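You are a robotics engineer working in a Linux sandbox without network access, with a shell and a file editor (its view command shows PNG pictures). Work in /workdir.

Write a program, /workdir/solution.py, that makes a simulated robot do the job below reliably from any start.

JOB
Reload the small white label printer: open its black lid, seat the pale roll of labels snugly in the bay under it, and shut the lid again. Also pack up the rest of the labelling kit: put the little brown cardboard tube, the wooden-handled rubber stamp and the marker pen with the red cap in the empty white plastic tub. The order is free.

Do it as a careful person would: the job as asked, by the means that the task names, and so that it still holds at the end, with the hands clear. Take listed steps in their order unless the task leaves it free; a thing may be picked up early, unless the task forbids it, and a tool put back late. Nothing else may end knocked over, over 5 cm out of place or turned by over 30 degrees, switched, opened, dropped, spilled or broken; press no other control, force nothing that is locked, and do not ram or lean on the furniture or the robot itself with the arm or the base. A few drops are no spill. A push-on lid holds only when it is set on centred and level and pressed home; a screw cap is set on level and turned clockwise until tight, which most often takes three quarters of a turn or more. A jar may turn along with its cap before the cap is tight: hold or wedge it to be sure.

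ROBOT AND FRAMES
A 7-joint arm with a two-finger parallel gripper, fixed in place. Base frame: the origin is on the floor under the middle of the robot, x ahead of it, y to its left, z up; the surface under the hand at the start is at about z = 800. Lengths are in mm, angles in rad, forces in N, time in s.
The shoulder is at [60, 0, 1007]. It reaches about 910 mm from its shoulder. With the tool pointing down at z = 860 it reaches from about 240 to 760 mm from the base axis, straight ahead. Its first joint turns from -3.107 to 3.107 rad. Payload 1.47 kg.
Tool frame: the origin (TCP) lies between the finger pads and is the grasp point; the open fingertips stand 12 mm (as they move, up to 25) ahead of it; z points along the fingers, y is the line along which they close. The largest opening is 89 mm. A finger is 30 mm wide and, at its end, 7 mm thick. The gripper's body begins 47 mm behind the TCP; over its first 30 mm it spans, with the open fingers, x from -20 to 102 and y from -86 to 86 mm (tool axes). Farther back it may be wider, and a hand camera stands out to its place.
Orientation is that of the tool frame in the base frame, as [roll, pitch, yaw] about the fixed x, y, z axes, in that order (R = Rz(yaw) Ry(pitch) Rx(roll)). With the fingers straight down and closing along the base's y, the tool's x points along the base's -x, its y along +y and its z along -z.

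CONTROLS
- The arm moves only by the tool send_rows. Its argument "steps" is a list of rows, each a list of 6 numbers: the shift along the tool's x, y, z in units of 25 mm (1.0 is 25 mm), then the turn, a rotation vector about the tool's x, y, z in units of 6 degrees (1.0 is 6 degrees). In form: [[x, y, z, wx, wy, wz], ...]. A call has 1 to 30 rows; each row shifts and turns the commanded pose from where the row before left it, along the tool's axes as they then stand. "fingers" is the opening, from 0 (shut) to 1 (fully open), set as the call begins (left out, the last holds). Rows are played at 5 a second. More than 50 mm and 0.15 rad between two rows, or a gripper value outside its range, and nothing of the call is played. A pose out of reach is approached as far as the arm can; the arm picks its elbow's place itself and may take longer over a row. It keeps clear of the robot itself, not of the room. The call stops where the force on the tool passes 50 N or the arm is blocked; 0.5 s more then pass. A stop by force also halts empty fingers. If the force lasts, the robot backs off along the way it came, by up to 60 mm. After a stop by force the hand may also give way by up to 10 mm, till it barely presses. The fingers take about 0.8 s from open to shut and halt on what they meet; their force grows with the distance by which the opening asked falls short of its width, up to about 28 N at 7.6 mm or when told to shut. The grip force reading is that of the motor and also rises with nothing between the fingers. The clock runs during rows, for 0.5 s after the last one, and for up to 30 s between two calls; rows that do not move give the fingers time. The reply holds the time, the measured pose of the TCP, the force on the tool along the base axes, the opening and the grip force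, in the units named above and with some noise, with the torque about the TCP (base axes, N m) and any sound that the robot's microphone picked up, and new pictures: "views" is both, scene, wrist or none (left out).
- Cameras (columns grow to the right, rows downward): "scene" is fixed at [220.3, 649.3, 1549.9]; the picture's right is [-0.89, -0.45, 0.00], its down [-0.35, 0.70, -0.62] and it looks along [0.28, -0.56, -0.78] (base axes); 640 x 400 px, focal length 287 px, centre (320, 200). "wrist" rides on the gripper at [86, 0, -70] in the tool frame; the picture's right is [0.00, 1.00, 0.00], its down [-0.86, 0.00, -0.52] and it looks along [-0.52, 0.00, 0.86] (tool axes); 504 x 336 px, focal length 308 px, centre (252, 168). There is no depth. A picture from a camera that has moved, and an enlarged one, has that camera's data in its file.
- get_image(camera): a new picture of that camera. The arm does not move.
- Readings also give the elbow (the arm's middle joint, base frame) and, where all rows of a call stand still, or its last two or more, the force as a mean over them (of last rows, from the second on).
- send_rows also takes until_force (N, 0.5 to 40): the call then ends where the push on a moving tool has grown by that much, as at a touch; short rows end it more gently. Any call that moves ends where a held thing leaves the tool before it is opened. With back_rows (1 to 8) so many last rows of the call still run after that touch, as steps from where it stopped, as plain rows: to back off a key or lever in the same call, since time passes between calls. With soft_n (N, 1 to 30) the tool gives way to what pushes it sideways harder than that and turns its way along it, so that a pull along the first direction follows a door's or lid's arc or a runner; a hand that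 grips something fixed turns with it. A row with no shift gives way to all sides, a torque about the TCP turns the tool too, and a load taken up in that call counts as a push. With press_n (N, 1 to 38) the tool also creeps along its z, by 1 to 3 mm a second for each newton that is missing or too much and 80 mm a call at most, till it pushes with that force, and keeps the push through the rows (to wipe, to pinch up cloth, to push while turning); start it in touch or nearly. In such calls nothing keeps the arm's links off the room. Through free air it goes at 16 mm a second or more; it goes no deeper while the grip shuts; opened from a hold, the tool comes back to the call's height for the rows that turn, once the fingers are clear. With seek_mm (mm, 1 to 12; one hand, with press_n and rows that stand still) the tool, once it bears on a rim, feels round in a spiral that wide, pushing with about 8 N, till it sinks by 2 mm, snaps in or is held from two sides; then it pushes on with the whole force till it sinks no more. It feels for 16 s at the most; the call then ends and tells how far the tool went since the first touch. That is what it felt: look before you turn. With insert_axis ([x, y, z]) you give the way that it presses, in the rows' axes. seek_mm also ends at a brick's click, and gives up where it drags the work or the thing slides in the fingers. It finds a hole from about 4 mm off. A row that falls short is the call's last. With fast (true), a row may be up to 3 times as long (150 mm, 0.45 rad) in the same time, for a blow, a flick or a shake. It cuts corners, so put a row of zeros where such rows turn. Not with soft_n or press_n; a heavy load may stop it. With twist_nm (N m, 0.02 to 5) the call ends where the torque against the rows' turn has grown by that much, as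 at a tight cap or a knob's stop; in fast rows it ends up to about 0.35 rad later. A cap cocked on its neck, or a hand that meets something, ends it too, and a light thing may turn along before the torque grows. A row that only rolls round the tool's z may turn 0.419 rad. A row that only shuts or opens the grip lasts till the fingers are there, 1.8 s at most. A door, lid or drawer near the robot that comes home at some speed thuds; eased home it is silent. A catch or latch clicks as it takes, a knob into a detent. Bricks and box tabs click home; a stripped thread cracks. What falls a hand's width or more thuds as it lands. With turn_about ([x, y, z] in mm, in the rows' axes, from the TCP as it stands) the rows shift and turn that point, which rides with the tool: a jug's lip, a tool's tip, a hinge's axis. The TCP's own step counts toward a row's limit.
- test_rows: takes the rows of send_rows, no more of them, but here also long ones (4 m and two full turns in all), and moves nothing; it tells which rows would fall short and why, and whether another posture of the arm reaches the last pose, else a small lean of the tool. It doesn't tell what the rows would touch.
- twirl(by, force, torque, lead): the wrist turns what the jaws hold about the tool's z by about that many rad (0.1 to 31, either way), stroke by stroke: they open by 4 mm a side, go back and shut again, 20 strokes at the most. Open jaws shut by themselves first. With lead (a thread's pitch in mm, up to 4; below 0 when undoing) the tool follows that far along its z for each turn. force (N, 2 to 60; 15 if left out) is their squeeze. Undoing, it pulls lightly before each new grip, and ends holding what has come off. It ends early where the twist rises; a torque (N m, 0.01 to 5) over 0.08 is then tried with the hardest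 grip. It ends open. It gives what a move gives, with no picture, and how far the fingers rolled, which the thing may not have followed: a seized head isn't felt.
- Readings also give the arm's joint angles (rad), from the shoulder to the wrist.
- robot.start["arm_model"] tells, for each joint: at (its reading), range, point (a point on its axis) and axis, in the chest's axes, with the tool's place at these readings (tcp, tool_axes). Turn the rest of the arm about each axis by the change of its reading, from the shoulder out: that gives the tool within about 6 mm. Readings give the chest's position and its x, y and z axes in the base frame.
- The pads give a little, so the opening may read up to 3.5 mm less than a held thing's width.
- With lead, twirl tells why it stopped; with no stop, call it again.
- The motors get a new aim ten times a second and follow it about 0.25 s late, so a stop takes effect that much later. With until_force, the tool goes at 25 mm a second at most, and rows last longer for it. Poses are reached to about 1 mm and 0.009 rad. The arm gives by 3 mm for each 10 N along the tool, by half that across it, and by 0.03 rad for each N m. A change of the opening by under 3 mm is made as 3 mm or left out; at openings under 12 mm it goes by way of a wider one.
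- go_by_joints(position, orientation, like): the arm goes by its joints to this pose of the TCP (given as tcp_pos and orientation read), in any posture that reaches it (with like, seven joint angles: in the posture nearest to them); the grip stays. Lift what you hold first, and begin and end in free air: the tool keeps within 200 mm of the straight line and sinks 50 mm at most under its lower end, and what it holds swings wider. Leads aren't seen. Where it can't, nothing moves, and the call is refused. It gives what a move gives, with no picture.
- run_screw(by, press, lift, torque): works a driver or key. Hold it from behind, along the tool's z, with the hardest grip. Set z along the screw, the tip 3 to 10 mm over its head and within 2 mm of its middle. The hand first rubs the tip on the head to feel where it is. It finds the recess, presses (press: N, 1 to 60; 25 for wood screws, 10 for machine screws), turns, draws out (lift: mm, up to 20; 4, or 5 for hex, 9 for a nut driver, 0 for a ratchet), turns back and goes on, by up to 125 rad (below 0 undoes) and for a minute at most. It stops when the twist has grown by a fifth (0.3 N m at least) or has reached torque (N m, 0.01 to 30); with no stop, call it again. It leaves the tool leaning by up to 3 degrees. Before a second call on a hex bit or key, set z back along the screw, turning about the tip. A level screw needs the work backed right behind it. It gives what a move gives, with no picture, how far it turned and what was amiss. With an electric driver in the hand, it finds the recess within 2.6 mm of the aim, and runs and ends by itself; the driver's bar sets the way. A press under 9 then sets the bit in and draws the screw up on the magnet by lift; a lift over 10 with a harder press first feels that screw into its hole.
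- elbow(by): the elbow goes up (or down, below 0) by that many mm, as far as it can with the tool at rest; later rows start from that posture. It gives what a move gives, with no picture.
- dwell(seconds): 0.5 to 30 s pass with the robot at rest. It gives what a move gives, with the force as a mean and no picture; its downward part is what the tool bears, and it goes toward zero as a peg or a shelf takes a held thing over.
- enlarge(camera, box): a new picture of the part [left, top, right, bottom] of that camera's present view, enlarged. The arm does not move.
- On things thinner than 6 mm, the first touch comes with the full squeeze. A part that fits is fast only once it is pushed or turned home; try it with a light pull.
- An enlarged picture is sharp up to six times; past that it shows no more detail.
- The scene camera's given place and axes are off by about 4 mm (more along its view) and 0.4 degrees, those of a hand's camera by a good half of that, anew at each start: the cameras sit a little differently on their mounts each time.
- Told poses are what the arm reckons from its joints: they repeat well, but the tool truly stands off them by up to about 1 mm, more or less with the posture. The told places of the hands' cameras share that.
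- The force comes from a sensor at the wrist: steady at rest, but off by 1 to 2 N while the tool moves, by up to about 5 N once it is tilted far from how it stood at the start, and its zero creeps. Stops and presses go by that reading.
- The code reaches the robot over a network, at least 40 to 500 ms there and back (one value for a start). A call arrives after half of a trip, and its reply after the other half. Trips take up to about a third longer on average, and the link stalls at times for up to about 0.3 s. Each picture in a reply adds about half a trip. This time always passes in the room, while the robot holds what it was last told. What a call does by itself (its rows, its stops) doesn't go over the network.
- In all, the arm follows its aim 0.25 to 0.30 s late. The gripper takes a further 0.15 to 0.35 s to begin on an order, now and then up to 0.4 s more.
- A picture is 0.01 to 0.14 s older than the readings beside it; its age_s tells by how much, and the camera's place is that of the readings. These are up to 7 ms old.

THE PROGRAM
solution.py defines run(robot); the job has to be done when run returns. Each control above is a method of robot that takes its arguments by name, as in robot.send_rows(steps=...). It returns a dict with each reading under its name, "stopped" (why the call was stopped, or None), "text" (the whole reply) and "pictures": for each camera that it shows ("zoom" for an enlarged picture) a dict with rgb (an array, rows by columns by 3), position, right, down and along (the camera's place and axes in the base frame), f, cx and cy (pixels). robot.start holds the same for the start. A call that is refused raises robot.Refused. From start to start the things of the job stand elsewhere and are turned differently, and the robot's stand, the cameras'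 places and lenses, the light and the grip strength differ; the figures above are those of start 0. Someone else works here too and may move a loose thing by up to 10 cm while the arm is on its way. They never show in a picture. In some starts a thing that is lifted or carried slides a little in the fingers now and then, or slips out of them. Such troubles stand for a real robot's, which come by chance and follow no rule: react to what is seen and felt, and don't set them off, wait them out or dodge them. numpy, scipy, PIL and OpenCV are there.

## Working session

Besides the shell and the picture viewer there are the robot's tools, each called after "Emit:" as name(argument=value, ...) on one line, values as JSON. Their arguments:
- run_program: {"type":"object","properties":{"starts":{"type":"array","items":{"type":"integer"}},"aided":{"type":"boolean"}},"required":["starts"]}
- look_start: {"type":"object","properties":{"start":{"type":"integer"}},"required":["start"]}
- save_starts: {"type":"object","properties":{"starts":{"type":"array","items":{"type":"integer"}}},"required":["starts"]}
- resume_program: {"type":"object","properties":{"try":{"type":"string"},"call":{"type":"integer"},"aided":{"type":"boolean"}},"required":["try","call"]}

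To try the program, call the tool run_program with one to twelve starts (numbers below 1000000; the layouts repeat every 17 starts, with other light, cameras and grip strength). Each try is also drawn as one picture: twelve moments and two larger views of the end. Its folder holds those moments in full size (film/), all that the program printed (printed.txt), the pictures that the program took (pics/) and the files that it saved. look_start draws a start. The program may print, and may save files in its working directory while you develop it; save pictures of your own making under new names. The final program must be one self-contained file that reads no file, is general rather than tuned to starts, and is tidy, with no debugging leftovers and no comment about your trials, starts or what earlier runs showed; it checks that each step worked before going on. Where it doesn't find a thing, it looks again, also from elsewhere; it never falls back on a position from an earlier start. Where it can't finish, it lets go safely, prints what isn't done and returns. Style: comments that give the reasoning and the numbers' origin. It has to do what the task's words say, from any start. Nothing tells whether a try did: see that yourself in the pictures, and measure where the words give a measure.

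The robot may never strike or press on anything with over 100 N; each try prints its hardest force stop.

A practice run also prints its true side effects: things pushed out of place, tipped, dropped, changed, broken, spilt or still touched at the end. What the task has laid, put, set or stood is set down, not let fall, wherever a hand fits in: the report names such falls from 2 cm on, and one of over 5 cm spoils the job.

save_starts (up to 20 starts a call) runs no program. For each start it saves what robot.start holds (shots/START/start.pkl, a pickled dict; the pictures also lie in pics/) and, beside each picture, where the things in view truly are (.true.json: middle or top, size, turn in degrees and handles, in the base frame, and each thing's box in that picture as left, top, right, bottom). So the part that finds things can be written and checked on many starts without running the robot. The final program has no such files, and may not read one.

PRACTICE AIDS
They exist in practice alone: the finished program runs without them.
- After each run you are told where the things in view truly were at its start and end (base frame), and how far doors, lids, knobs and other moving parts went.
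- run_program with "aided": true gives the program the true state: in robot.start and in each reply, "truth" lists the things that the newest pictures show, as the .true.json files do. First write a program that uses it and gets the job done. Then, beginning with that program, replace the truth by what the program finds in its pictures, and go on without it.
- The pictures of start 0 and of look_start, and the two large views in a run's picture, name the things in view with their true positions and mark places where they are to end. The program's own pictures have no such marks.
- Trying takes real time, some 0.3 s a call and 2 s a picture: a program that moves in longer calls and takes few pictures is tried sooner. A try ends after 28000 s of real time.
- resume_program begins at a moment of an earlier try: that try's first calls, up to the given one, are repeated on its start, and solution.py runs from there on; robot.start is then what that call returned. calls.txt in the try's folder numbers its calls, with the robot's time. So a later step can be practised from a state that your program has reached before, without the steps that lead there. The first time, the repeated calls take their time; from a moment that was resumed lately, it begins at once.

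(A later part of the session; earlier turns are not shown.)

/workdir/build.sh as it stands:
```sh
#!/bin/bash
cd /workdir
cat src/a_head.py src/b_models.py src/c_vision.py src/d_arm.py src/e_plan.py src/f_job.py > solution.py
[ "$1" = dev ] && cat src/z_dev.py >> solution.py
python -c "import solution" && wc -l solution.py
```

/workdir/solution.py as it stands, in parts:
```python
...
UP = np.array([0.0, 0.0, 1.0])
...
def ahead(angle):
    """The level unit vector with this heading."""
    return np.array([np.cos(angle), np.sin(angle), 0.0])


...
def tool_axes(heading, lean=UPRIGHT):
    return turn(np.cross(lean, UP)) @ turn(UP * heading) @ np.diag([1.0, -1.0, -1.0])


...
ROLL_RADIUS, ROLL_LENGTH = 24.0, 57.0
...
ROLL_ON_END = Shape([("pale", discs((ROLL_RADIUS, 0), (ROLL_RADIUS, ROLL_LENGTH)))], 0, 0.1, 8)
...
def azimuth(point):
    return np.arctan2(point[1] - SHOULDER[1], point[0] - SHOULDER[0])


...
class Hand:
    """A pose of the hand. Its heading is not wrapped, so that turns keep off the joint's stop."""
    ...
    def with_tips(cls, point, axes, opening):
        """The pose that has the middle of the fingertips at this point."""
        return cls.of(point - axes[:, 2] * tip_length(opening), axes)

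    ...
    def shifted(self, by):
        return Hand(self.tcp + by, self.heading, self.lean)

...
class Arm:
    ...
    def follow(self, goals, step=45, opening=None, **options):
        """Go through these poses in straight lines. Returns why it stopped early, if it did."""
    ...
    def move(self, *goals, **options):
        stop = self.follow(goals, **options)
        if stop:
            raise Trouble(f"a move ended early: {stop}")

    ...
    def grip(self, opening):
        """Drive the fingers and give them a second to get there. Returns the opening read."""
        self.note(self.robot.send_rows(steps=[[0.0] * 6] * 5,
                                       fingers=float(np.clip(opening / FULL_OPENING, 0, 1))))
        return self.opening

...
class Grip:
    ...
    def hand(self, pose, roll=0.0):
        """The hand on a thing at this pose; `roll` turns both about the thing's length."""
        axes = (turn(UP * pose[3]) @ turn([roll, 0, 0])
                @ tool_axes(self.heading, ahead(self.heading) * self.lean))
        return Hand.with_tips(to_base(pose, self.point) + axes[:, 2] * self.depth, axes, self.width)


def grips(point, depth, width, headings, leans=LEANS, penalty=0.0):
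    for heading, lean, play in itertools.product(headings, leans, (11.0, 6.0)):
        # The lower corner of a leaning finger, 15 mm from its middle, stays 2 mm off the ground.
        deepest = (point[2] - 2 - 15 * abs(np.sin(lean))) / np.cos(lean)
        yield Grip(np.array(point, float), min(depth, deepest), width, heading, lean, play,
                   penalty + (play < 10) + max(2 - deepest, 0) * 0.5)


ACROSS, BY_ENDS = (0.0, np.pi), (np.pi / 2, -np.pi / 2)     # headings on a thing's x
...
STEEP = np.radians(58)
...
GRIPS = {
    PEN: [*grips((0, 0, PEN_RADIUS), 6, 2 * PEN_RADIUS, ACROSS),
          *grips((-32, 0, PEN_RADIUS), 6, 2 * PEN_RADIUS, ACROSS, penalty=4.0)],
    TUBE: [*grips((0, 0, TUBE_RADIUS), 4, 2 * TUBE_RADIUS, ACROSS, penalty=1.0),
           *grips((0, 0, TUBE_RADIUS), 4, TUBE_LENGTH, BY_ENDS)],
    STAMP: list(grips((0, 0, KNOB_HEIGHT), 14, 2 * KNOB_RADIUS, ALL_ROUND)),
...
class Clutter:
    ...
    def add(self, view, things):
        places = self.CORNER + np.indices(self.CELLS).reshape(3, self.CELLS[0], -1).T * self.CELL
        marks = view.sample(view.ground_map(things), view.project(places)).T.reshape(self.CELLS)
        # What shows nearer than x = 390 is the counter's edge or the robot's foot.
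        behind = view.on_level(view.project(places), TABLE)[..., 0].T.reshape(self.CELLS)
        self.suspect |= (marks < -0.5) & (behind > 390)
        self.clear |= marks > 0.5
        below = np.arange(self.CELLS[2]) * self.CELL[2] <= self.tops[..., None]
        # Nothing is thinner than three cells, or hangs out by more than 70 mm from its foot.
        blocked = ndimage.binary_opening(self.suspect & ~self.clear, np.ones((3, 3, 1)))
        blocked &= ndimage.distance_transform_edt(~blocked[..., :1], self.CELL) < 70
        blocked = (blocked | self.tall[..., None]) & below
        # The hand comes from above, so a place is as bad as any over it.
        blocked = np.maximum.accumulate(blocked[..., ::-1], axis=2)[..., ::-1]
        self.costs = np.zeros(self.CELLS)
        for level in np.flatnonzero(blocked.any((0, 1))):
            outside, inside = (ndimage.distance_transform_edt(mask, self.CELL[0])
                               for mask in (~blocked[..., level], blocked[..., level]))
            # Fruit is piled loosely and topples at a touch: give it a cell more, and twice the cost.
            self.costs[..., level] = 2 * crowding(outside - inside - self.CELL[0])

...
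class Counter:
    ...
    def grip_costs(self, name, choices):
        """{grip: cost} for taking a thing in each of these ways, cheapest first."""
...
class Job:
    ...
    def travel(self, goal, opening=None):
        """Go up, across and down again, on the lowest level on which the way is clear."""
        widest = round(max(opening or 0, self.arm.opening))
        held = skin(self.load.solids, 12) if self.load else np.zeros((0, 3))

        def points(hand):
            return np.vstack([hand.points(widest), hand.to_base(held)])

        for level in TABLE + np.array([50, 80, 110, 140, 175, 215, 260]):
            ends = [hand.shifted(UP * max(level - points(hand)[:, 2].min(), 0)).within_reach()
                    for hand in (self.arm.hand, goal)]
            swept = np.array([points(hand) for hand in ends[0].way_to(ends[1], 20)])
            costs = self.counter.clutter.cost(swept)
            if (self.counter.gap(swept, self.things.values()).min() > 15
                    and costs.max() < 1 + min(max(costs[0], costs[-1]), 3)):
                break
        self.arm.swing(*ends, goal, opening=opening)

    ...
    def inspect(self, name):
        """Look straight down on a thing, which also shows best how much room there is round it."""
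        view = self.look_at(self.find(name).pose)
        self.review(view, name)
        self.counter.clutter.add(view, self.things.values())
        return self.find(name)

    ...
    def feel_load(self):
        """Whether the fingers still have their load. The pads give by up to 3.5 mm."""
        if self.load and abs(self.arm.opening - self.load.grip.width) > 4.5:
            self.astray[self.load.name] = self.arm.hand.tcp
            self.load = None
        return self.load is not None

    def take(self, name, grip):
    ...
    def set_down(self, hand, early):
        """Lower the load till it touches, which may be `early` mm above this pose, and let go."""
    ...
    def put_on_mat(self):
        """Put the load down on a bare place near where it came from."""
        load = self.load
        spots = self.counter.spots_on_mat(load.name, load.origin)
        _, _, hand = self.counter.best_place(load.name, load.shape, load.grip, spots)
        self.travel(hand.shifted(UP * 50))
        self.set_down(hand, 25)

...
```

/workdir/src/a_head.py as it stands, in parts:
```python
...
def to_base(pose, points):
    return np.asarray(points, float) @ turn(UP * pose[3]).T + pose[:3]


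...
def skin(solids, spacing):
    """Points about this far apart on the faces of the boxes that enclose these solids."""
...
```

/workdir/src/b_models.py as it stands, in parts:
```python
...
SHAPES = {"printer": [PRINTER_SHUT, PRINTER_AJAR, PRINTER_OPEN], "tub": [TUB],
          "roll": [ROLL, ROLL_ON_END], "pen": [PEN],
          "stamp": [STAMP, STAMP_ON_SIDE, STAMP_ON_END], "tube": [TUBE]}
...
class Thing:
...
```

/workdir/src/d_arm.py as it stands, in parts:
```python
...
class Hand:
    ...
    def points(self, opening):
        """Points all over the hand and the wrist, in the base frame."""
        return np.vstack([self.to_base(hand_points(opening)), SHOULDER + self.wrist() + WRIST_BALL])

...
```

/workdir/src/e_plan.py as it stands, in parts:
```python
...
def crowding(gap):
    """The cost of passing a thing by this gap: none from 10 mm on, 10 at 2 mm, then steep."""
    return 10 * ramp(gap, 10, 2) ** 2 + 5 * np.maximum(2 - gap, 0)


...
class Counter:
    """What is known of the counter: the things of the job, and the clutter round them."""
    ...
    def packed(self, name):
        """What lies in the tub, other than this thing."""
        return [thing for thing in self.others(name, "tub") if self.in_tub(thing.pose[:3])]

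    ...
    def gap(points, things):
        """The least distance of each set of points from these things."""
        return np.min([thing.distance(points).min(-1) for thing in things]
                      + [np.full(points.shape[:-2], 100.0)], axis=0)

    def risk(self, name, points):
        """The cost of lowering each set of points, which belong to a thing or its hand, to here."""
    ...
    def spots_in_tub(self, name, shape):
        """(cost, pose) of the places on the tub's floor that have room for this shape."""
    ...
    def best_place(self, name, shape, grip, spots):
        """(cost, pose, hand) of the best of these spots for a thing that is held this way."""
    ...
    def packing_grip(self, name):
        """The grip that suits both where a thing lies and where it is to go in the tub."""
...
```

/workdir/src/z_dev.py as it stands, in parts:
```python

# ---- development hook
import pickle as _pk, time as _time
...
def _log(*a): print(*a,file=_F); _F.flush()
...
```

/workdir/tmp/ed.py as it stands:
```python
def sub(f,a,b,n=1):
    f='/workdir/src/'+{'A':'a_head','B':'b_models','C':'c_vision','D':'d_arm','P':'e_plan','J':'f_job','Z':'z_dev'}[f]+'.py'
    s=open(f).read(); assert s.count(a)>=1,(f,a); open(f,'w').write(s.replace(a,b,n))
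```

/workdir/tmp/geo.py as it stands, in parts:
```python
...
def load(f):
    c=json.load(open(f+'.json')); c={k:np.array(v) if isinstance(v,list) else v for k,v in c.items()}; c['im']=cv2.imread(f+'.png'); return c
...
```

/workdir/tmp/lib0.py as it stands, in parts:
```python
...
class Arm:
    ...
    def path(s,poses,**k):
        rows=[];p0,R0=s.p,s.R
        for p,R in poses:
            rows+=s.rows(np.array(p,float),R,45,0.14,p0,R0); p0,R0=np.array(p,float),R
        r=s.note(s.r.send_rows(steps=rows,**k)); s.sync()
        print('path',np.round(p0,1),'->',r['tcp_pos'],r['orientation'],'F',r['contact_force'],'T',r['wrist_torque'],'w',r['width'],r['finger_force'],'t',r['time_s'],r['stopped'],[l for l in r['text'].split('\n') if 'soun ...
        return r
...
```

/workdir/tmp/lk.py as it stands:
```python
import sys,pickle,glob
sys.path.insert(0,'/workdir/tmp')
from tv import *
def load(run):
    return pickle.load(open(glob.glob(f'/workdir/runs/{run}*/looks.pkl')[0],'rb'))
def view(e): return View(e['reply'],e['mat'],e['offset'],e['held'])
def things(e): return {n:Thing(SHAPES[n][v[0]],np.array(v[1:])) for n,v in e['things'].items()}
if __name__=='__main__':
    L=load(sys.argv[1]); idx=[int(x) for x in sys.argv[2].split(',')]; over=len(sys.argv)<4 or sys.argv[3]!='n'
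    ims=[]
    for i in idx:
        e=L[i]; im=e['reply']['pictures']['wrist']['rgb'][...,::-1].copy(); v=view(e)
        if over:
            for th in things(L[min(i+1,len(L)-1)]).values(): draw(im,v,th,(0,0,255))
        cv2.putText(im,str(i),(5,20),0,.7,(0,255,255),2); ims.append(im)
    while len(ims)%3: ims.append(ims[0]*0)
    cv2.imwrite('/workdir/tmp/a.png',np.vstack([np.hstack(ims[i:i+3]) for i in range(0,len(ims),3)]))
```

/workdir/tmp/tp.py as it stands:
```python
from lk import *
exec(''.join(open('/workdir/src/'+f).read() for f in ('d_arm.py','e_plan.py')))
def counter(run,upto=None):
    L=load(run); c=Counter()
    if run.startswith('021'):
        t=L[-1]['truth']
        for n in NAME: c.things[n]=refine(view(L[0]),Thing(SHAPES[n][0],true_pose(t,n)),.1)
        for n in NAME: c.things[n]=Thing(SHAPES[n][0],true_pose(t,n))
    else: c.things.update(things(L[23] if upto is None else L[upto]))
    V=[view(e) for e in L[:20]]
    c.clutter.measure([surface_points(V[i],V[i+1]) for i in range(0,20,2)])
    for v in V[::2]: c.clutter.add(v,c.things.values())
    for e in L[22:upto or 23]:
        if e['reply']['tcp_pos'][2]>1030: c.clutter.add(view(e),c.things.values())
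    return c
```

View /workdir/tmp/a.png

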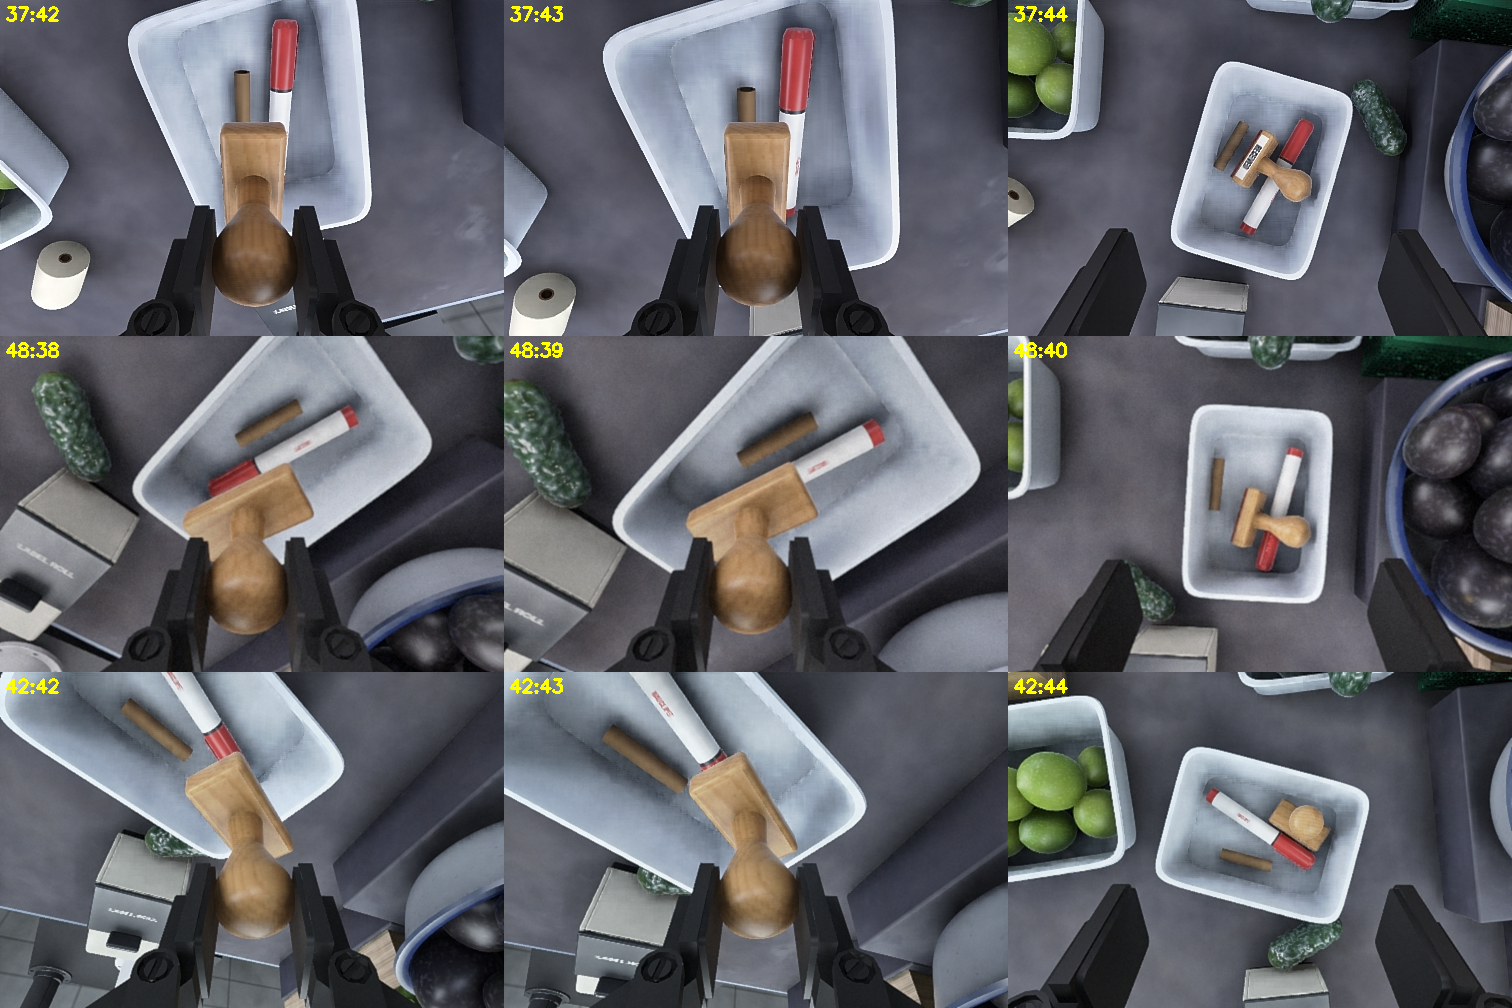

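```bash
cd /workdir/tmp && cat > tp3.py <<'E'
from tp import *
import os
for run in sys.argv[1:]:
    f=f'/tmp/cnt_{run}.pkl'
    if os.path.exists(f):
        K,T=pickle.load(open(f,'rb')); c=Counter(); c.clutter.__dict__.update(K); c.things.update({n:Thing(SHAPES[n][0],p) for n,p in T.items()})
    else:
        c=counter(run); pickle.dump((c.clutter.__dict__,{n:t.pose for n,t in c.things.items()}),open(f,'wb'))
    tub=c.things['tub']; out=run[-2:]
    for n in ('pen','tube','stamp'):
        t0=time.time(); g=c.packing_grip(n); th=c.things[n]
        cost,pose,hp=c.best_place(n,th.shape,g,c.spots_in_tub(n,th.shape))
        pts=hp.points(g.width+10); body=to_base(pose,skin([p for _,p in th.shape.parts],6))
        out+=f' | {n} c{cost:3.0f} hw{c.gap(pts[None],[tub])[0]:3.0f} bw{c.gap(body[None],[tub])[0]:3.0f} cl{max(c.clutter.cost(pts[None])[0],c.clutter.cost(body[None])[0]):2.0f}'
        if n!='pen': out+=f' bp{c.gap(body[None],c.packed(n))[0]:3.0f} hp{c.gap(pts[None],c.packed(n))[0]:3.0f} {time.time()-t0:2.0f}s'
        c.things[n]=Thing(th.shape,pose)
    print(out,flush=True)
E
R=$(cd ../runs; ls -d 022_* 023_* 024_*); export OMP_NUM_THREADS=1; echo $R | xargs -n 9 -P 2 python tp3.py | sort
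```

```text
34 | pen c 20 hw  2 bw  9 cl 1 | tube c 30 hw  4 bw  9 cl 0 bp 12 hp  0 10s | stamp c 11 hw 10 bw  2 cl 0 bp  4 hp 29  1s
35 | pen c  4 hw  8 bw  8 cl 0 | tube c 12 hw  8 bw 21 cl 0 bp 11 hp  2 11s | stamp c 16 hw  9 bw 13 cl 0 bp -3 hp 31  1s
36 | pen c 23 hw  2 bw  9 cl 4 | tube c 34 hw  4 bw  9 cl 1 bp 12 hp -2  6s | stamp c 18 hw 10 bw  2 cl 6 bp  4 hp 29  1s
37 | pen c  3 hw  8 bw  8 cl 0 | tube c 13 hw  8 bw 21 cl 0 bp 11 hp  2 10s | stamp c 15 hw  6 bw  3 cl 0 bp  3 hp 29  1s
38 | pen c 28 hw  2 bw  9 cl 4 | tube c 57 hw  1 bw  7 cl 0 bp  5 hp -7  9s | stamp c 18 hw 11 bw  7 cl10 bp  6 hp 27  1s
39 | pen c  9 hw 11 bw  9 cl 0 | tube c  9 hw  6 bw  6 cl 0 bp 26 hp  4  4s | stamp c  4 hw 16 bw  7 cl 0 bp  6 hp 32  1s
40 | pen c 20 hw  2 bw  9 cl 1 | tube c 30 hw  4 bw  9 cl 0 bp 12 hp  0 10s | stamp c 16 hw 12 bw  2 cl 0 bp  4 hp 29  1s
41 | pen c  4 hw  9 bw  8 cl 0 | tube c  5 hw  9 bw  9 cl 0 bp  5 hp  6  2s | stamp c  7 hw  9 bw 13 cl 0 bp -1 hp 27  1s
42 | pen c  4 hw  8 bw  8 cl 0 | tube c 12 hw  5 bw 12 cl 0 bp 20 hp  5  3s | stamp c 13 hw  7 bw  3 cl 0 bp  3 hp 27  1s
43 | pen c  4 hw  8 bw  8 cl 0 | tube c 14 hw  6 bw 13 cl 0 bp 24 hp  3  7s | stamp c  8 hw 10 bw  4 cl 0 bp  4 hp 30  1s
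44 | pen c 24 hw  2 bw  9 cl 4 | tube c 52 hw  7 bw 30 cl10 bp -6 hp  7  5s | stamp c 20 hw 10 bw 12 cl 0 bp -6 hp 29  1s
45 | pen c  3 hw  9 bw  8 cl 0 | tube c  5 hw 11 bw  9 cl 0 bp  5 hp  9  6s | stamp c  2 hw 18 bw 12 cl 0 bp  4 hp 29  1s
46 | pen c  4 hw  8 bw  8 cl 0 | tube c 14 hw  8 bw 20 cl 0 bp 12 hp  1  3s | stamp c  8 hw  9 bw  4 cl 0 bp  4 hp 29  1s
47 | pen c 20 hw  2 bw  9 cl 1 | tube c 35 hw  7 bw  9 cl 4 bp 12 hp -1 10s | stamp c  8 hw 11 bw  7 cl 2 bp  6 hp 27  1s
48 | pen c  4 hw  8 bw  8 cl 0 | tube c 15 hw  8 bw 21 cl 0 bp 11 hp  2 12s | stamp c 15 hw 13 bw 13 cl 0 bp -3 hp 32  1s
49 | pen c  4 hw  8 bw  8 cl 0 | tube c 12 hw  5 bw 12 cl 0 bp 19 hp  5  3s | stamp c 11 hw 10 bw  3 cl 0 bp  3 hp 28  1s
50 | pen c  3 hw  8 bw  8 cl 0 | tube c 12 hw  8 bw 21 cl 0 bp 11 hp  2 10s | stamp c  7 hw 10 bw  4 cl 0 bp  4 hp 30  1s
```

```bash
cd /workdir/tmp && cp ../src/e_plan.py e_plan.bak && python - <<'E'
from ed import sub
sub('P','''    def risk(self, name, points):''','''    def risk(self, name, points, leeway=0.0):''')
sub('P','''        return (crowding(gap) + 0.3''','''        return (crowding(gap + leeway) + 0.3''')
sub('P','''        costs = self.risk(name, bodies)
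''','''        costs = self.risk(name, bodies, leeway=4)       # the sloping wall guides what brushes it
''')
sub('P','''STACKING = 8.0 ''','''STACKING = 12.0''')
E
R=$(cd ../runs; ls -d 022_* 023_* 024_*); export OMP_NUM_THREADS=1; echo $R | xargs -n 9 -P 2 python tp3.py | sort
```

```text
34 | pen c 22 hw  9 bw  1 cl 4 | tube c 21 hw 10 bw 22 cl 3 bp -6 hp  1 12s | stamp c  3 hw 10 bw  2 cl 0 bp  9 hp 29  1s
35 | pen c  3 hw  8 bw  8 cl 0 | tube c  7 hw  8 bw 21 cl 0 bp 11 hp  2 10s | stamp c 12 hw  3 bw  3 cl 0 bp  3 hp 27  1s
36 | pen c 30 hw  8 bw  4 cl13 | tube c 31 hw  4 bw  9 cl 1 bp 17 hp  3  4s | stamp c 21 hw 15 bw  3 cl 2 bp -3 hp 27  2s
37 | pen c  3 hw  8 bw  8 cl 0 | tube c  8 hw  8 bw 21 cl 0 bp 11 hp  2  8s | stamp c  9 hw  6 bw  3 cl 0 bp  3 hp 29  1s
38 | pen c 32 hw  2 bw  9 cl 4 | tube c 51 hw  5 bw  5 cl 7 bp -5 hp  4  9s | stamp c 15 hw 12 bw  3 cl 8 bp  4 hp 27  2s
39 | pen c 10 hw  5 bw  2 cl 0 | tube c  3 hw 10 bw  5 cl 0 bp 17 hp 17  3s | stamp c  3 hw  9 bw  7 cl 0 bp  3 hp 31  1s
40 | pen c 23 hw  8 bw  3 cl 7 | tube c 21 hw  5 bw  0 cl 1 bp 19 hp  2 11s | stamp c  3 hw 14 bw 13 cl 0 bp  4 hp 29  1s
41 | pen c  1 hw 11 bw  4 cl 0 | tube c  3 hw  9 bw  5 cl 0 bp 16 hp  9  3s | stamp c  8 hw  9 bw  2 cl 0 bp  6 hp 26  1s
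42 | pen c  1 hw 11 bw  4 cl 0 | tube c 10 hw  3 bw 14 cl 0 bp 19 hp  8  3s | stamp c  3 hw 10 bw  2 cl 0 bp  6 hp 31  1s
43 | pen c  2 hw 11 bw  4 cl 0 | tube c  5 hw  9 bw  5 cl 0 bp  8 hp  9  5s | stamp c  3 hw 10 bw  2 cl 0 bp  6 hp 31  1s
44 | pen c 27 hw  2 bw  9 cl 4 | tube c 56 hw  7 bw 30 cl10 bp -6 hp  7  4s | stamp c 23 hw 15 bw  3 cl 0 bp -3 hp 27  1s
45 | pen c  2 hw  9 bw  8 cl 0 | tube c  2 hw 13 bw  6 cl 0 bp  8 hp  8  3s | stamp c  1 hw 12 bw  5 cl 0 bp 10 hp 31  1s
46 | pen c  3 hw  9 bw  8 cl 0 | tube c 16 hw  8 bw 36 cl 0 bp  4 hp -7  3s | stamp c  3 hw 15 bw  4 cl 0 bp  4 hp 36  1s
47 | pen c 24 hw  2 bw  9 cl 1 | tube c 36 hw  5 bw  0 cl 4 bp 24 hp  7 10s | stamp c  7 hw 11 bw  7 cl 2 bp  6 hp 27  1s
48 | pen c  3 hw  8 bw  8 cl 0 | tube c 11 hw 10 bw  5 cl 0 bp -1 hp 10 10s | stamp c  3 hw 13 bw 13 cl 0 bp  3 hp 32  1s
49 | pen c  2 hw  8 bw  9 cl 0 | tube c 12 hw  3 bw 14 cl 0 bp 14 hp  3  4s | stamp c  1 hw 10 bw  7 cl 0 bp  6 hp 31  1s
50 | pen c  2 hw 11 bw  4 cl 0 | tube c  6 hw 10 bw  7 cl 0 bp 24 hp  3  7s | stamp c  3 hw 10 bw  3 cl 0 bp  6 hp 35  1s
```

```bash
cd /workdir/tmp && python - <<'E'
from ed import sub
sub('P','''STACKING = 12.0''','''STACKING = 8.0 ''')
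E
R=$(cd ../runs; ls -d 022_* 023_* 024_*); export OMP_NUM_THREADS=1; echo $R | xargs -n 9 -P 2 python tp3.py | sort
```

```text
34 | pen c 18 hw  9 bw  1 cl 4 | tube c 16 hw  8 bw 14 cl 0 bp  2 hp 10 10s | stamp c 17 hw 10 bw  2 cl 0 bp -3 hp 30  1s
35 | pen c  3 hw  8 bw  8 cl 0 | tube c  7 hw  8 bw 21 cl 0 bp 11 hp  2 10s | stamp c 12 hw  3 bw  3 cl 0 bp  3 hp 27  1s
36 | pen c 26 hw  8 bw  4 cl13 | tube c 27 hw  4 bw  9 cl 1 bp 17 hp  3  4s | stamp c 17 hw 15 bw  3 cl 2 bp -3 hp 27  1s
37 | pen c  3 hw  8 bw  8 cl 0 | tube c  8 hw  8 bw 21 cl 0 bp 11 hp  2  8s | stamp c  9 hw  6 bw  3 cl 0 bp  3 hp 29  1s
38 | pen c 28 hw  2 bw  9 cl 4 | tube c 47 hw  5 bw  5 cl 7 bp -5 hp  4  9s | stamp c 15 hw 12 bw  3 cl 8 bp  4 hp 27  1s
39 | pen c  9 hw 11 bw  8 cl 0 | tube c 12 hw  6 bw 16 cl 0 bp  9 hp -0  5s | stamp c  4 hw 12 bw  3 cl 0 bp  3 hp 29  1s
40 | pen c 19 hw  8 bw  3 cl 7 | tube c 21 hw  5 bw  0 cl 1 bp 19 hp  2 12s | stamp c  3 hw 14 bw 13 cl 0 bp  4 hp 29  1s
41 | pen c  1 hw 11 bw  4 cl 0 | tube c  3 hw  9 bw  5 cl 0 bp 16 hp  9  3s | stamp c  8 hw  9 bw  2 cl 0 bp  6 hp 26  1s
42 | pen c  1 hw 11 bw  4 cl 0 | tube c 10 hw  3 bw 14 cl 0 bp 19 hp  8  4s | stamp c  3 hw 10 bw  2 cl 0 bp  6 hp 31  2s
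43 | pen c  2 hw 11 bw  4 cl 0 | tube c  5 hw  9 bw  5 cl 0 bp  8 hp  9  5s | stamp c  3 hw 10 bw  2 cl 0 bp  6 hp 31  1s
44 | pen c 23 hw  2 bw  9 cl 4 | tube c 52 hw  7 bw 30 cl10 bp -6 hp  7  5s | stamp c 19 hw 15 bw  3 cl 0 bp -3 hp 27  2s
45 | pen c  2 hw  9 bw  8 cl 0 | tube c  2 hw 13 bw  6 cl 0 bp  8 hp  8  3s | stamp c  1 hw 12 bw  5 cl 0 bp 10 hp 31  1s
46 | pen c  3 hw  9 bw  8 cl 0 | tube c 10 hw  8 bw 20 cl 0 bp 19 hp  8  3s | stamp c 14 hw  9 bw 20 cl 0 bp -3 hp 32  1s
47 | pen c 20 hw  2 bw  9 cl 1 | tube c 32 hw  5 bw  0 cl 4 bp 24 hp  7 10s | stamp c  7 hw 11 bw  7 cl 2 bp  6 hp 27  2s
48 | pen c  3 hw  8 bw  8 cl 0 | tube c 11 hw 10 bw  5 cl 0 bp -1 hp 10 10s | stamp c  3 hw 13 bw 13 cl 0 bp  3 hp 32  1s
49 | pen c  2 hw  8 bw  9 cl 0 | tube c 12 hw  3 bw 14 cl 0 bp 14 hp  3  4s | stamp c  1 hw 10 bw  7 cl 0 bp  6 hp 31  1s
50 | pen c  2 hw 11 bw  4 cl 0 | tube c  6 hw 10 bw  7 cl 0 bp 24 hp  3  7s | stamp c  3 hw 10 bw  3 cl 0 bp  6 hp 35  1s
```

```bash
cd /workdir/tmp && sed -i 's/c.clutter.__dict__.update(K);/c.clutter.__dict__.update(K); c.clutter.costs*=float(os.environ.get("CW",1));/' tp3.py && export OMP_NUM_THREADS=1; R="022_start34 022_start36 023_start38 022_start40 022_start44 024_start47"; for w in 1.5 2; do echo CW $w; echo $R | CW=$w xargs -n 3 -P 2 python tp3.py | sort; done
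```

```text
CW 1.5
34 | pen c 20 hw  9 bw  1 cl 6 | tube c 16 hw  8 bw 14 cl 0 bp  2 hp 10 11s | stamp c 17 hw 10 bw  2 cl 0 bp -3 hp 30  2s
36 | pen c 25 hw  2 bw  9 cl 6 | tube c 34 hw  4 bw  0 cl 2 bp 17 hp  3  6s | stamp c 15 hw 10 bw  2 cl 9 bp  4 hp 29  2s
38 | pen c 30 hw  2 bw  9 cl 6 | tube c 53 hw  1 bw  7 cl 1 bp  5 hp -7  9s | stamp c 19 hw 12 bw  3 cl12 bp  4 hp 27  2s
40 | pen c 20 hw  2 bw  9 cl 1 | tube c 29 hw  3 bw  5 cl 2 bp 10 hp  5 11s | stamp c  9 hw 12 bw  2 cl 0 bp  4 hp 29  2s
44 | pen c 25 hw  2 bw  9 cl 5 | tube c 36 hw  9 bw  5 cl 0 bp 10 hp  4  6s | stamp c 17 hw 12 bw  2 cl 8 bp  4 hp 27  2s
47 | pen c 21 hw  2 bw  9 cl 2 | tube c 34 hw  5 bw  0 cl 5 bp 24 hp  7 10s | stamp c  8 hw 11 bw  7 cl 3 bp  6 hp 27  1s
CW 2
34 | pen c 21 hw  2 bw  9 cl 2 | tube c 30 hw  4 bw  9 cl 0 bp 12 hp  0 11s | stamp c  4 hw 10 bw  2 cl 0 bp  4 hp 29  1s
36 | pen c 28 hw  2 bw  9 cl 9 | tube c 34 hw  4 bw  0 cl 3 bp 17 hp  3  6s | stamp c 18 hw 10 bw  2 cl13 bp  4 hp 29  2s
38 | pen c 32 hw  2 bw  9 cl 8 | tube c 54 hw  1 bw  7 cl 1 bp  5 hp -7  9s | stamp c 20 hw 18 bw  7 cl 0 bp -6 hp 28  2s
40 | pen c 21 hw  2 bw  9 cl 2 | tube c 29 hw  3 bw  5 cl 3 bp 10 hp  5 11s | stamp c 10 hw 12 bw  2 cl 1 bp  4 hp 29  2s
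44 | pen c 27 hw  2 bw  9 cl 7 | tube c 36 hw  9 bw  5 cl 0 bp 10 hp  4  6s | stamp c 20 hw 10 bw  4 cl 0 bp -6 hp 29  2s
47 | pen c 21 hw  2 bw  9 cl 2 | tube c 35 hw  5 bw  5 cl 0 bp 11 hp -0 10s | stamp c  9 hw 11 bw  7 cl 4 bp  6 hp 27  1s
```

```bash
cd /workdir/tmp && rm -f /tmp/cnt_*.pkl && python - <<'E'
from ed import sub
sub('P','''            # Fruit is piled loosely and topples at a touch: give it a cell more, and twice the cost.
            self.costs[..., level] = 2 * crowding''','''            # Piled fruit topples at a touch, unlike the job's things: it gets a wider berth.
            self.costs[..., level] = 4 * crowding''')
sub('J','costs.max() < 1 + min(max(costs[0], costs[-1]), 3)','costs.max() < 2 + min(max(costs[0], costs[-1]), 6)')
open('/workdir/src/z_dev.py','a').write('''
if 'SETUP' in globals():
    _cal=Job.calibrate
    def _topple(job,side):
        st=job.inspect('stamp'); d=ahead(st.pose[3]+side)
        if d@(np.array([450,300,800])-st.pose[:3])<0: d=-d
        h=Hand.with_tips(st.pose[:3]+UP*62-d*45,tool_axes(azimuth(st.pose)),0)
        job.travel(h.shifted(UP*60),0); job.arm.move(h); job.arm.move(h.shifted(d*75),step=10); job.arm.move(job.arm.hand.shifted(UP*100))
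    def _on_end(job):
        job.inspect('roll')
        g=next(iter(job.counter.grip_costs('roll',list(grips((0,0,ROLL_RADIUS),10,2*ROLL_RADIUS,ACROSS,[STEEP-np.pi/2])))))
        job.take('roll',g); job.load.shape,job.load.grip=ROLL_ON_END,GRIPS[ROLL_ON_END][0]; job.put_on_mat()
    def _roll_at(job,own,yaw,drop=False):
        job.inspect('roll'); p=job.things['printer'].pose
        g=next(iter(job.counter.grip_costs('roll',list(grips((0,0,ROLL_RADIUS),0 if drop else 10,2*ROLL_RADIUS,ACROSS,[0.0])))))
        job.take('roll',g)
        h=min((g.hand(np.append(to_base(p,own),p[3]+yaw+k)) for k in (0,np.pi)),key=strain)
        job.travel(h.shifted(UP*60))
        if drop:
            job.arm.follow([h],step=3,until_force=3); job.arm.grip(70); job.feel_load(); job.arm.move(job.arm.hand.shifted(UP*80))
        else: job.set_down(h,25)
    def _cal2(job):
        _cal(job); Job.calibrate=_cal
        exec(SETUP); _log('SETUP DONE'); print('setup done',job.arm.reply['time_s'])
    Job.calibrate=_cal2
''')
E
cat > /workdir/setup.sh <<'E'
#!/bin/bash
cd /workdir; ./build.sh dev
python - "$1" <<'P'
import sys
s=open('/workdir/solution.py').read().replace('# ---- development hook','SETUP=%r\n# ---- development hook'%sys.argv[1])
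open('/workdir/solution.py','w').write(s)
P
E
chmod +x /workdir/setup.sh; /workdir/setup.sh "_topple(job,np.pi/2); _on_end(job)"
```

```text
1558 solution.py
```

Emit:
run_program(starts=[39,50], aided=true)

```text
start 39: the program ran to its end; ended at 689 s after 344 calls; force stops 0; side effects: none; picture: runs/025_start39/film.png
truly, at the start (base frame, mm): label roll lid middle [518.0, 114.0, 876.0], turned to -0.0 degrees (shut 0.0, open 105.0); label roll middle [480.0, 288.0, 824.0], turned 101.0 degrees; spent roll core middle [607.0, 205.0, 806.0], turned 53.0 degrees; empty white tub middle [681.0, 86.0, 830.0], turned 1.0 degrees; rubber stamp middle [437.0, 476.0, 839.0], turned -33.0 degrees; marker pen middle [354.0, 539.0, 809.0], turned -66.0 degrees
truly, at the end (base frame, mm): label roll lid middle [518.0, 116.0, 876.0], turned to -0.0 degrees (shut 0.0, open 105.0); spent roll core middle [679.0, 72.0, 810.0], turned 112.0 degrees; empty white tub middle [681.0, 86.0, 830.0], turned 1.0 degrees; rubber stamp middle [651.0, 71.0, 823.0], turned 9.0 degrees; marker pen middle [694.0, 101.0, 812.0], turned 151.0 degrees; label printer middle [469.0, 110.0, 836.0], turned -83.0 degrees; avocado middle [679.0, -102.0, 942.0], turned -132.0 degrees; avocado middle [728.0, -76.0, 921.0], turned 118.0 degrees; avocado middle [652.0, -154.0, 953.0], turned 127.0 degrees; lime middle [729.0, 307.0, 829.0], turned 179.0 degrees; avocado middle [680.0, -156.0, 905.0], turned -73.0 degrees; dark cucumber middle [768.0, -17.0, 817.0], turned 41.0 degrees; lime tub middle [744.0, 367.0, 835.0], turned 99.0 degrees; deep enamel bowl middle [737.0, -143.0, 898.0], turned 96.0 degrees; lettuce middle [513.0, -262.0, 920.0], turned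 96.0 degrees
truly, parts that move: label roll lid turns from 0 (shut) to 105 (open) degrees: -0 at the start, -0 to 102 on the way, -0 at the end
104 s: the roll is not where it was
157 s: a move ended early: stopped in row 1: the force on the tool changed by
205 s: a move ended early: stopped in row 1: the force on the tool changed by
253 s: a move ended early: stopped in row 1: the force on the tool changed by
300 s: a move ended early: stopped in row 1: the force on the tool changed by
348 s: a move ended early: stopped in row 1: the force on the tool changed by
393 s: a move ended early: stopped in row 1: the force on the tool changed by
440 s: a move ended early: stopped in row 1: the force on the tool changed by
pen touch -2.6
tube touch 0.3
stamp touch 11.6
rim 0.0 middle 0.27
rim 0.99 middle 0.14
roll touch 0.3
rim 0.99 middle 0.95
roll top True 1.0
rim 0.99 middle 0.92
rim 0.0 middle 0.18
tab top -0.3 True 11.9
rim 0.0 middle 0.27
rim 0.0 middle 0.25
Done.

start 50: the program ran to its end; ended at 544 s after 281 calls; force stops 0; side effects: none; picture: runs/025_start50/film.png
truly, at the start (base frame, mm): label roll lid middle [535.0, -8.0, 876.0], turned to -0.0 degrees (shut 0.0, open 105.0); label roll middle [487.0, 215.0, 824.0], turned 101.0 degrees; label roll bay top [539.0, -9.0, 814.0], turned -96.0 degrees; spent roll core middle [588.0, 248.0, 806.0], turned 81.0 degrees; empty white tub middle [710.0, -57.0, 830.0], turned -70.0 degrees; rubber stamp middle [451.0, 87.0, 839.0], turned 140.0 degrees; marker pen middle [466.0, 417.0, 809.0], turned -33.0 degrees; label printer middle [486.0, -3.0, 836.0], turned -96.0 degrees
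truly, at the end (base frame, mm): label roll lid middle [535.0, -10.0, 876.0], turned to -0.0 degrees (shut 0.0, open 105.0); label roll bay top [539.0, -10.0, 814.0], turned -97.0 degrees; spent roll core middle [714.0, -13.0, 810.0], turned -40.0 degrees; empty white tub middle [710.0, -57.0, 830.0], turned -70.0 degrees; rubber stamp middle [712.0, -67.0, 837.0], turned 50.0 degrees; marker pen middle [714.0, -70.0, 813.0], turned -40.0 degrees; label printer middle [486.0, -4.0, 836.0], turned -97.0 degrees; avocado middle [649.0, -253.0, 942.0], turned -144.0 degrees; dark cucumber middle [633.0, -186.0, 816.0], turned -13.0 degrees; avocado middle [690.0, -257.0, 977.0], turned 74.0 degrees; avocado middle [702.0, -237.0, 921.0], turned 106.0 degrees; avocado middle [741.0, -222.0, 955.0], turned 85.0 degrees; avocado middle [612.0, -298.0, 953.0], turned 116.0 degrees; lime middle [780.0, 138.0, 829.0], turned 167.0 degrees; avocado middle [727.0, -271.0, 958.0], turned 75.0 degrees; avocado middle [670.0, -318.0, 955.0], turned 95.0 degrees
truly, parts that move: label roll lid turns from 0 (shut) to 105 (open) degrees: -0 at the start, -0 to 100.9 on the way, -0 at the end; water mister trigger turns from 0 (shut) to 20 (open) degrees: -0 at the start, -0 to -0 on the way, -0 at the end
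roll touch -2.3
setup done 122.0
pen touch 0.6
tube touch -2.8
stamp touch 17.6
rim 0.0 middle 0.3
rim 0.99 middle 0.3
293 s: the roll has been moved
rim 0.99 middle 0.19
311 s: the roll has been moved
rim 0.99 middle 0.13
327 s: the roll has been moved
rim 0.99 middle 0.17
348 s: a move ended early: the arm fell short
rim 0.99 middle 0.1
369 s: the roll has been moved
rim 0.99 middle 0.3
386 s: the roll has been moved
rim 0.99 middle 0.12
404 s: the roll has been moved
rim 0.99 middle 0.13
roll touch 1.6
442 s: the roll had to be laid elsewhere first
rim 0.99 middle 0.24
roll touch -0.0
rim 0.99 middle 0.98
roll top True 0.3
rim 0.99 middle 0.98
rim 0.0 middle 0.17
tab top -0.1 True 10.2
rim 0.0 middle 0.19
Done.
```

```bash
cd /workdir/runs && grep -n "^t10[0-9]\|^t1[1-5][0-9]\|LOOK\|FIT roll" 025_start39/log.txt | sed -n 24,75p | cut -c1-170; echo; grep -n -B7 -A3 "^t348" 025_start50/log.txt | cut -c1-230
```

```text
79:LOOK 22 mat [ 4.78  0.02 -0.11] 
81:   FIT roll [0] 0.97 seen 1.00 [477.8 288.4 800.    1.8] err -2.2 0.4 1.3
89:LOOK 23 mat [ 4.72  0.02 -0.11] 
90:   FIT roll [0] 0.97 seen 1.00 [478.1 288.3 800.    1.8] err -1.9 0.3 0.4
95:t100.8 tcp[477.2 295.5 944.9] h102 l[  6. -31.] F[-0.5, -0.3, 0.3] w70.0 g0.0 q[ 0.3  0.5  0.6  1.6 -0.7  1.6 -0.7] 
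96:t101.6 tcp[477.1 295.3 945. ] h101 l[  6. -31.] F[-0.3, -0.3, 0.1] w70.0 g0.0 q[ 0.3  0.5  0.6  1.6 -0.7  1.6 -0.7] 
97:LOOK 24 mat [ 4.86  0.01 -0.11] 
98:   FIT roll [0] 0.96 seen 0.66 [479.7 286.4 800.    1.8] err -0.3 -1.6 -0.2
102:t102.8 tcp[476.5 295.6 875.2] h101 l[  6. -31.] F[-0.3, 0.1, 0.5] w70.0 g0.0 q[ 0.3  0.6  0.6  1.7 -0.7  1.5 -0.6] 
103:t103.6 tcp[476.5 295.3 875.5] h101 l[  6. -31.] F[0.0, 0.1, 0.6] w70.0 g0.2 q[ 0.3  0.6  0.6  1.7 -0.7  1.5 -0.6] 
104:LOOK 25 mat [ 4.89  0.02 -0.11] 
105:   FIT roll [0] 0.00 seen 0.81 [468.6 275.4 800.    1.6] err 29.6 84.4 -85.2
106:   FIT roll [0] 0.85 seen 0.50 [435.7 184.2 800.    2.9] err -3.3 -6.8 -10.2
108:t104.8 tcp[476.3 295.1 929.6] h101 l[  6. -31.] F[-0.6, -0.4, -0.1] w70.0 g0.1 q[ 0.3  0.5  0.6  1.6 -0.7  1.6 -0.7] 
109:t108.4 tcp[470.8  65.  995.8] h90 l[-0. 31.] F[-0.2, -0.1, 0.5] w88.7 g0.0 q[-0.2 -0.2  0.1  2.2  0.6  1.2 -1.9] 
110:t109.2 tcp[470.7  65.3 995.7] h90 l[-0. 31.] F[-0.2, -0.2, 0.5] w88.7 g0.1 q[-0.2 -0.2  0.1  2.2  0.6  1.2 -1.9] 
111:LOOK 26 mat [ 4.78  0.02 -0.11] 
113:t115.2 tcp[469.3 140.7 995.2] h-90 l[ -0. -31.] F[-0.3, -0.5, 0.2] w88.7 g0.0 q[-0.3  0.1  0.9  1.9 -0.5  1.5  2.3] 
114:t116.0 tcp[469.3 140.8 995.2] h-90 l[ -0. -31.] F[-0.3, -0.3, 0.1] w88.7 g0.0 q[-0.3  0.1  0.9  1.9 -0.5  1.5  2.3] 
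115:LOOK 27 mat [ 4.7   0.02 -0.11] 
117:t119.7 tcp[ 397.4  477.3 1155. ] h0 l[31.  0.] F[-0.3, -0.1, 0.5] w88.7 g0.1 q[ 0.2  0.3  1.2  1.4 -0.8  1.5  1.4] 
118:t120.5 tcp[ 397.6  476.8 1154.9] h0 l[31.  0.] F[-0.1, -0.4, 0.2] w88.7 g0.1 q[ 0.2  0.3  1.2  1.4 -0.8  1.5  1.4] 
119:LOOK 28 mat [ 4.9   0.02 -0.11] 
121:t122.3 tcp[ 397.6  476.9 1155.1] h0 l[31.  0.] F[-0.1, -0.2, 0.6] w88.7 g0.1 q[ 0.3  0.3  1.   1.4 -0.8  1.4  1.3]  out of reach, approached as far as the arm can=row
122:t123.8 tcp[ 366.   425.6 1045.2] h-0 l[31. -0.] F[-0.3, -0.3, 0.4] w88.7 g0.1 q[ 0.1 -0.1  1.   2.  -0.5  1.   1.3] 
123:t124.6 tcp[ 365.9  425.9 1045.4] h0 l[31. -0.] F[-0.4, 0.0, 0.5] w88.7 g0.0 q[ 0.1 -0.1  1.   2.  -0.5  1.   1.3] 
124:LOOK 29 mat [ 4.84  0.02 -0.11] 
127:t125.7 tcp[ 365.9  425.9 1045.4] h0 l[31. -0.] F[-0.4, -0.2, 0.4] w88.7 g0.1 q[ 0.1 -0.1  1.   2.  -0.5  1.   1.3]  out of reach, approached as far as the arm can=row
128:t129.3 tcp[427.5 463.  946.2] h51 l[ 0. -0.] F[-0.4, -0.2, 0.4] w0.0 g22.6 q[ 0.2  0.6  1.   1.5 -0.6  1.3  0.3] 
129:t130.3 tcp[427.5 463.1 887. ] h51 l[0. 0.] F[-0.3, -0.2, 0.6] w0.0 g23.3 q[ 0.2  0.7  0.9  1.6 -0.6  1.2  0.4] 
130:t132.5 tcp[386.  400.5 885.3] h51 l[ 0. -0.] F[-0.1, 0.0, 0.6] w0.0 g22.8 q[-0.1  0.5  1.1  2.  -0.5  1.   0.3] 
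131:t133.7 tcp[386.7 400.3 986. ] h51 l[ 0. -0.] F[0.1, -0.3, 0.2] w0.0 g22.8 q[-0.2  0.3  1.2  1.8 -0.3  1.2  0.2] 
132:t134.6 tcp[386.5 400.7 985.8] h51 l[ 0. -0.] F[-0.6, -0.1, 0.2] w0.0 g22.9 q[-0.1  0.3  1.1  1.8 -0.3  1.2  0.2]  out of reach, approached as far as the arm can=row 1
133:t138.2 tcp[ 441.7  287.5 1155.8] h-0 l[31. -0.] F[-0.3, -0.3, 0.3] w88.7 g0.0 q[-0.3 -0.5  0.8  2.   0.1  1.   0.5] 
134:t139.0 tcp[ 441.7  287.8 1155.6] h-0 l[31. -0.] F[-0.4, -0.5, 0.3] w88.7 g0.0 q[-0.3 -0.5  0.8  2.   0.1  1.   0.5] 
135:LOOK 30 mat [ 4.83  0.02 -0.11] 
136:   FIT roll [0] 0.97 seen 1.00 [438.6 191.5 800.   -0.1] err -0.4 0.5 0.4
137:t141.8 tcp[ 412.9  218.1 1045.1] h-45 l[ 22. -22.] F[-0.4, -0.3, 0.6] w88.7 g0.0 q[-0.4 -0.5  1.   2.2 -0.1  1.2  1.4] 
138:t142.5 tcp[ 412.6  218.2 1045. ] h-45 l[ 22. -22.] F[-0.1, -0.2, 0.4] w88.7 g0.0 q[-0.4 -0.5  1.   2.2 -0.1  1.2  1.4] 
139:LOOK 31 mat [ 4.87  0.02 -0.11] 
140:   FIT roll [0] 0.97 seen 1.00 [438.8 191.4 800.   -0.1] err -0.2 0.4 0.1
143:t144.1 tcp[ 412.6  218.2 1044.8] h-45 l[ 22. -22.] F[-0.4, -0.1, -0.1] w88.7 g0.0 q[ 0.1 -0.3  0.6  2.2 -0.4  1.2  1.6]  out of reach, approached as far as the arm ca
144:t151.3 tcp[431.8 192.  945.3] h175 l[32. -3.] F[-0.2, 0.0, 0.5] w59.9 g0.0 q[ 0.6 -0.4 -0.1  2.6 -0.8  0.5 -1.9] 
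145:t152.0 tcp[431.9 192.  945.4] h175 l[32. -3.] F[-0.1, 0.0, 0.3] w59.9 g0.0 q[ 0.6 -0.4 -0.1  2.6 -0.7  0.5 -1.9] 
146:t152.8 tcp[431.9 192.  945.4] h175 l[32. -3.] F[0.0, 0.1, 0.4] w59.9 g0.1 q[ 0.6 -0.4 -0.1  2.6 -0.7  0.5 -1.9] 
147:LOOK 32 mat [ 4.88  0.01 -0.11] 
148:   FIT roll [0] 0.96 seen 0.66 [440.  191.3 800.   -0.1] err 1.0 0.3 -0.4
150:t153.9 tcp[432.5 191.8 874.7] h175 l[32. -3.] F[0.0, -0.4, 0.3] w59.9 g0.0 q[ 0.5 -0.2 -0.   2.7 -1.   0.4 -1.6] 
151:t154.7 tcp[431.6 191.3 874.8] h175 l[32. -3.] F[-0.3, -0.2, 0.4] w59.9 g0.1 q[ 0.5 -0.2 -0.   2.7 -1.   0.4 -1.6] 
152:LOOK 33 mat [ 4.84  0.01 -0.11] 
153:   FIT roll [0] 0.96 seen 0.80 [439.6 191.5 800.   -0.1] err 0.6 0.5 1.2
154:t157.0 tcp[432.4 193.3 845.6] h175 l[32. -3.] F[0.1, 0.6, 0.6] w59.9 g0.1 q[ 0.5 -0.1  0.   2.7 -1.2  0.3 -1.4] stopped in row 1: the force on the tool changed by as 
```

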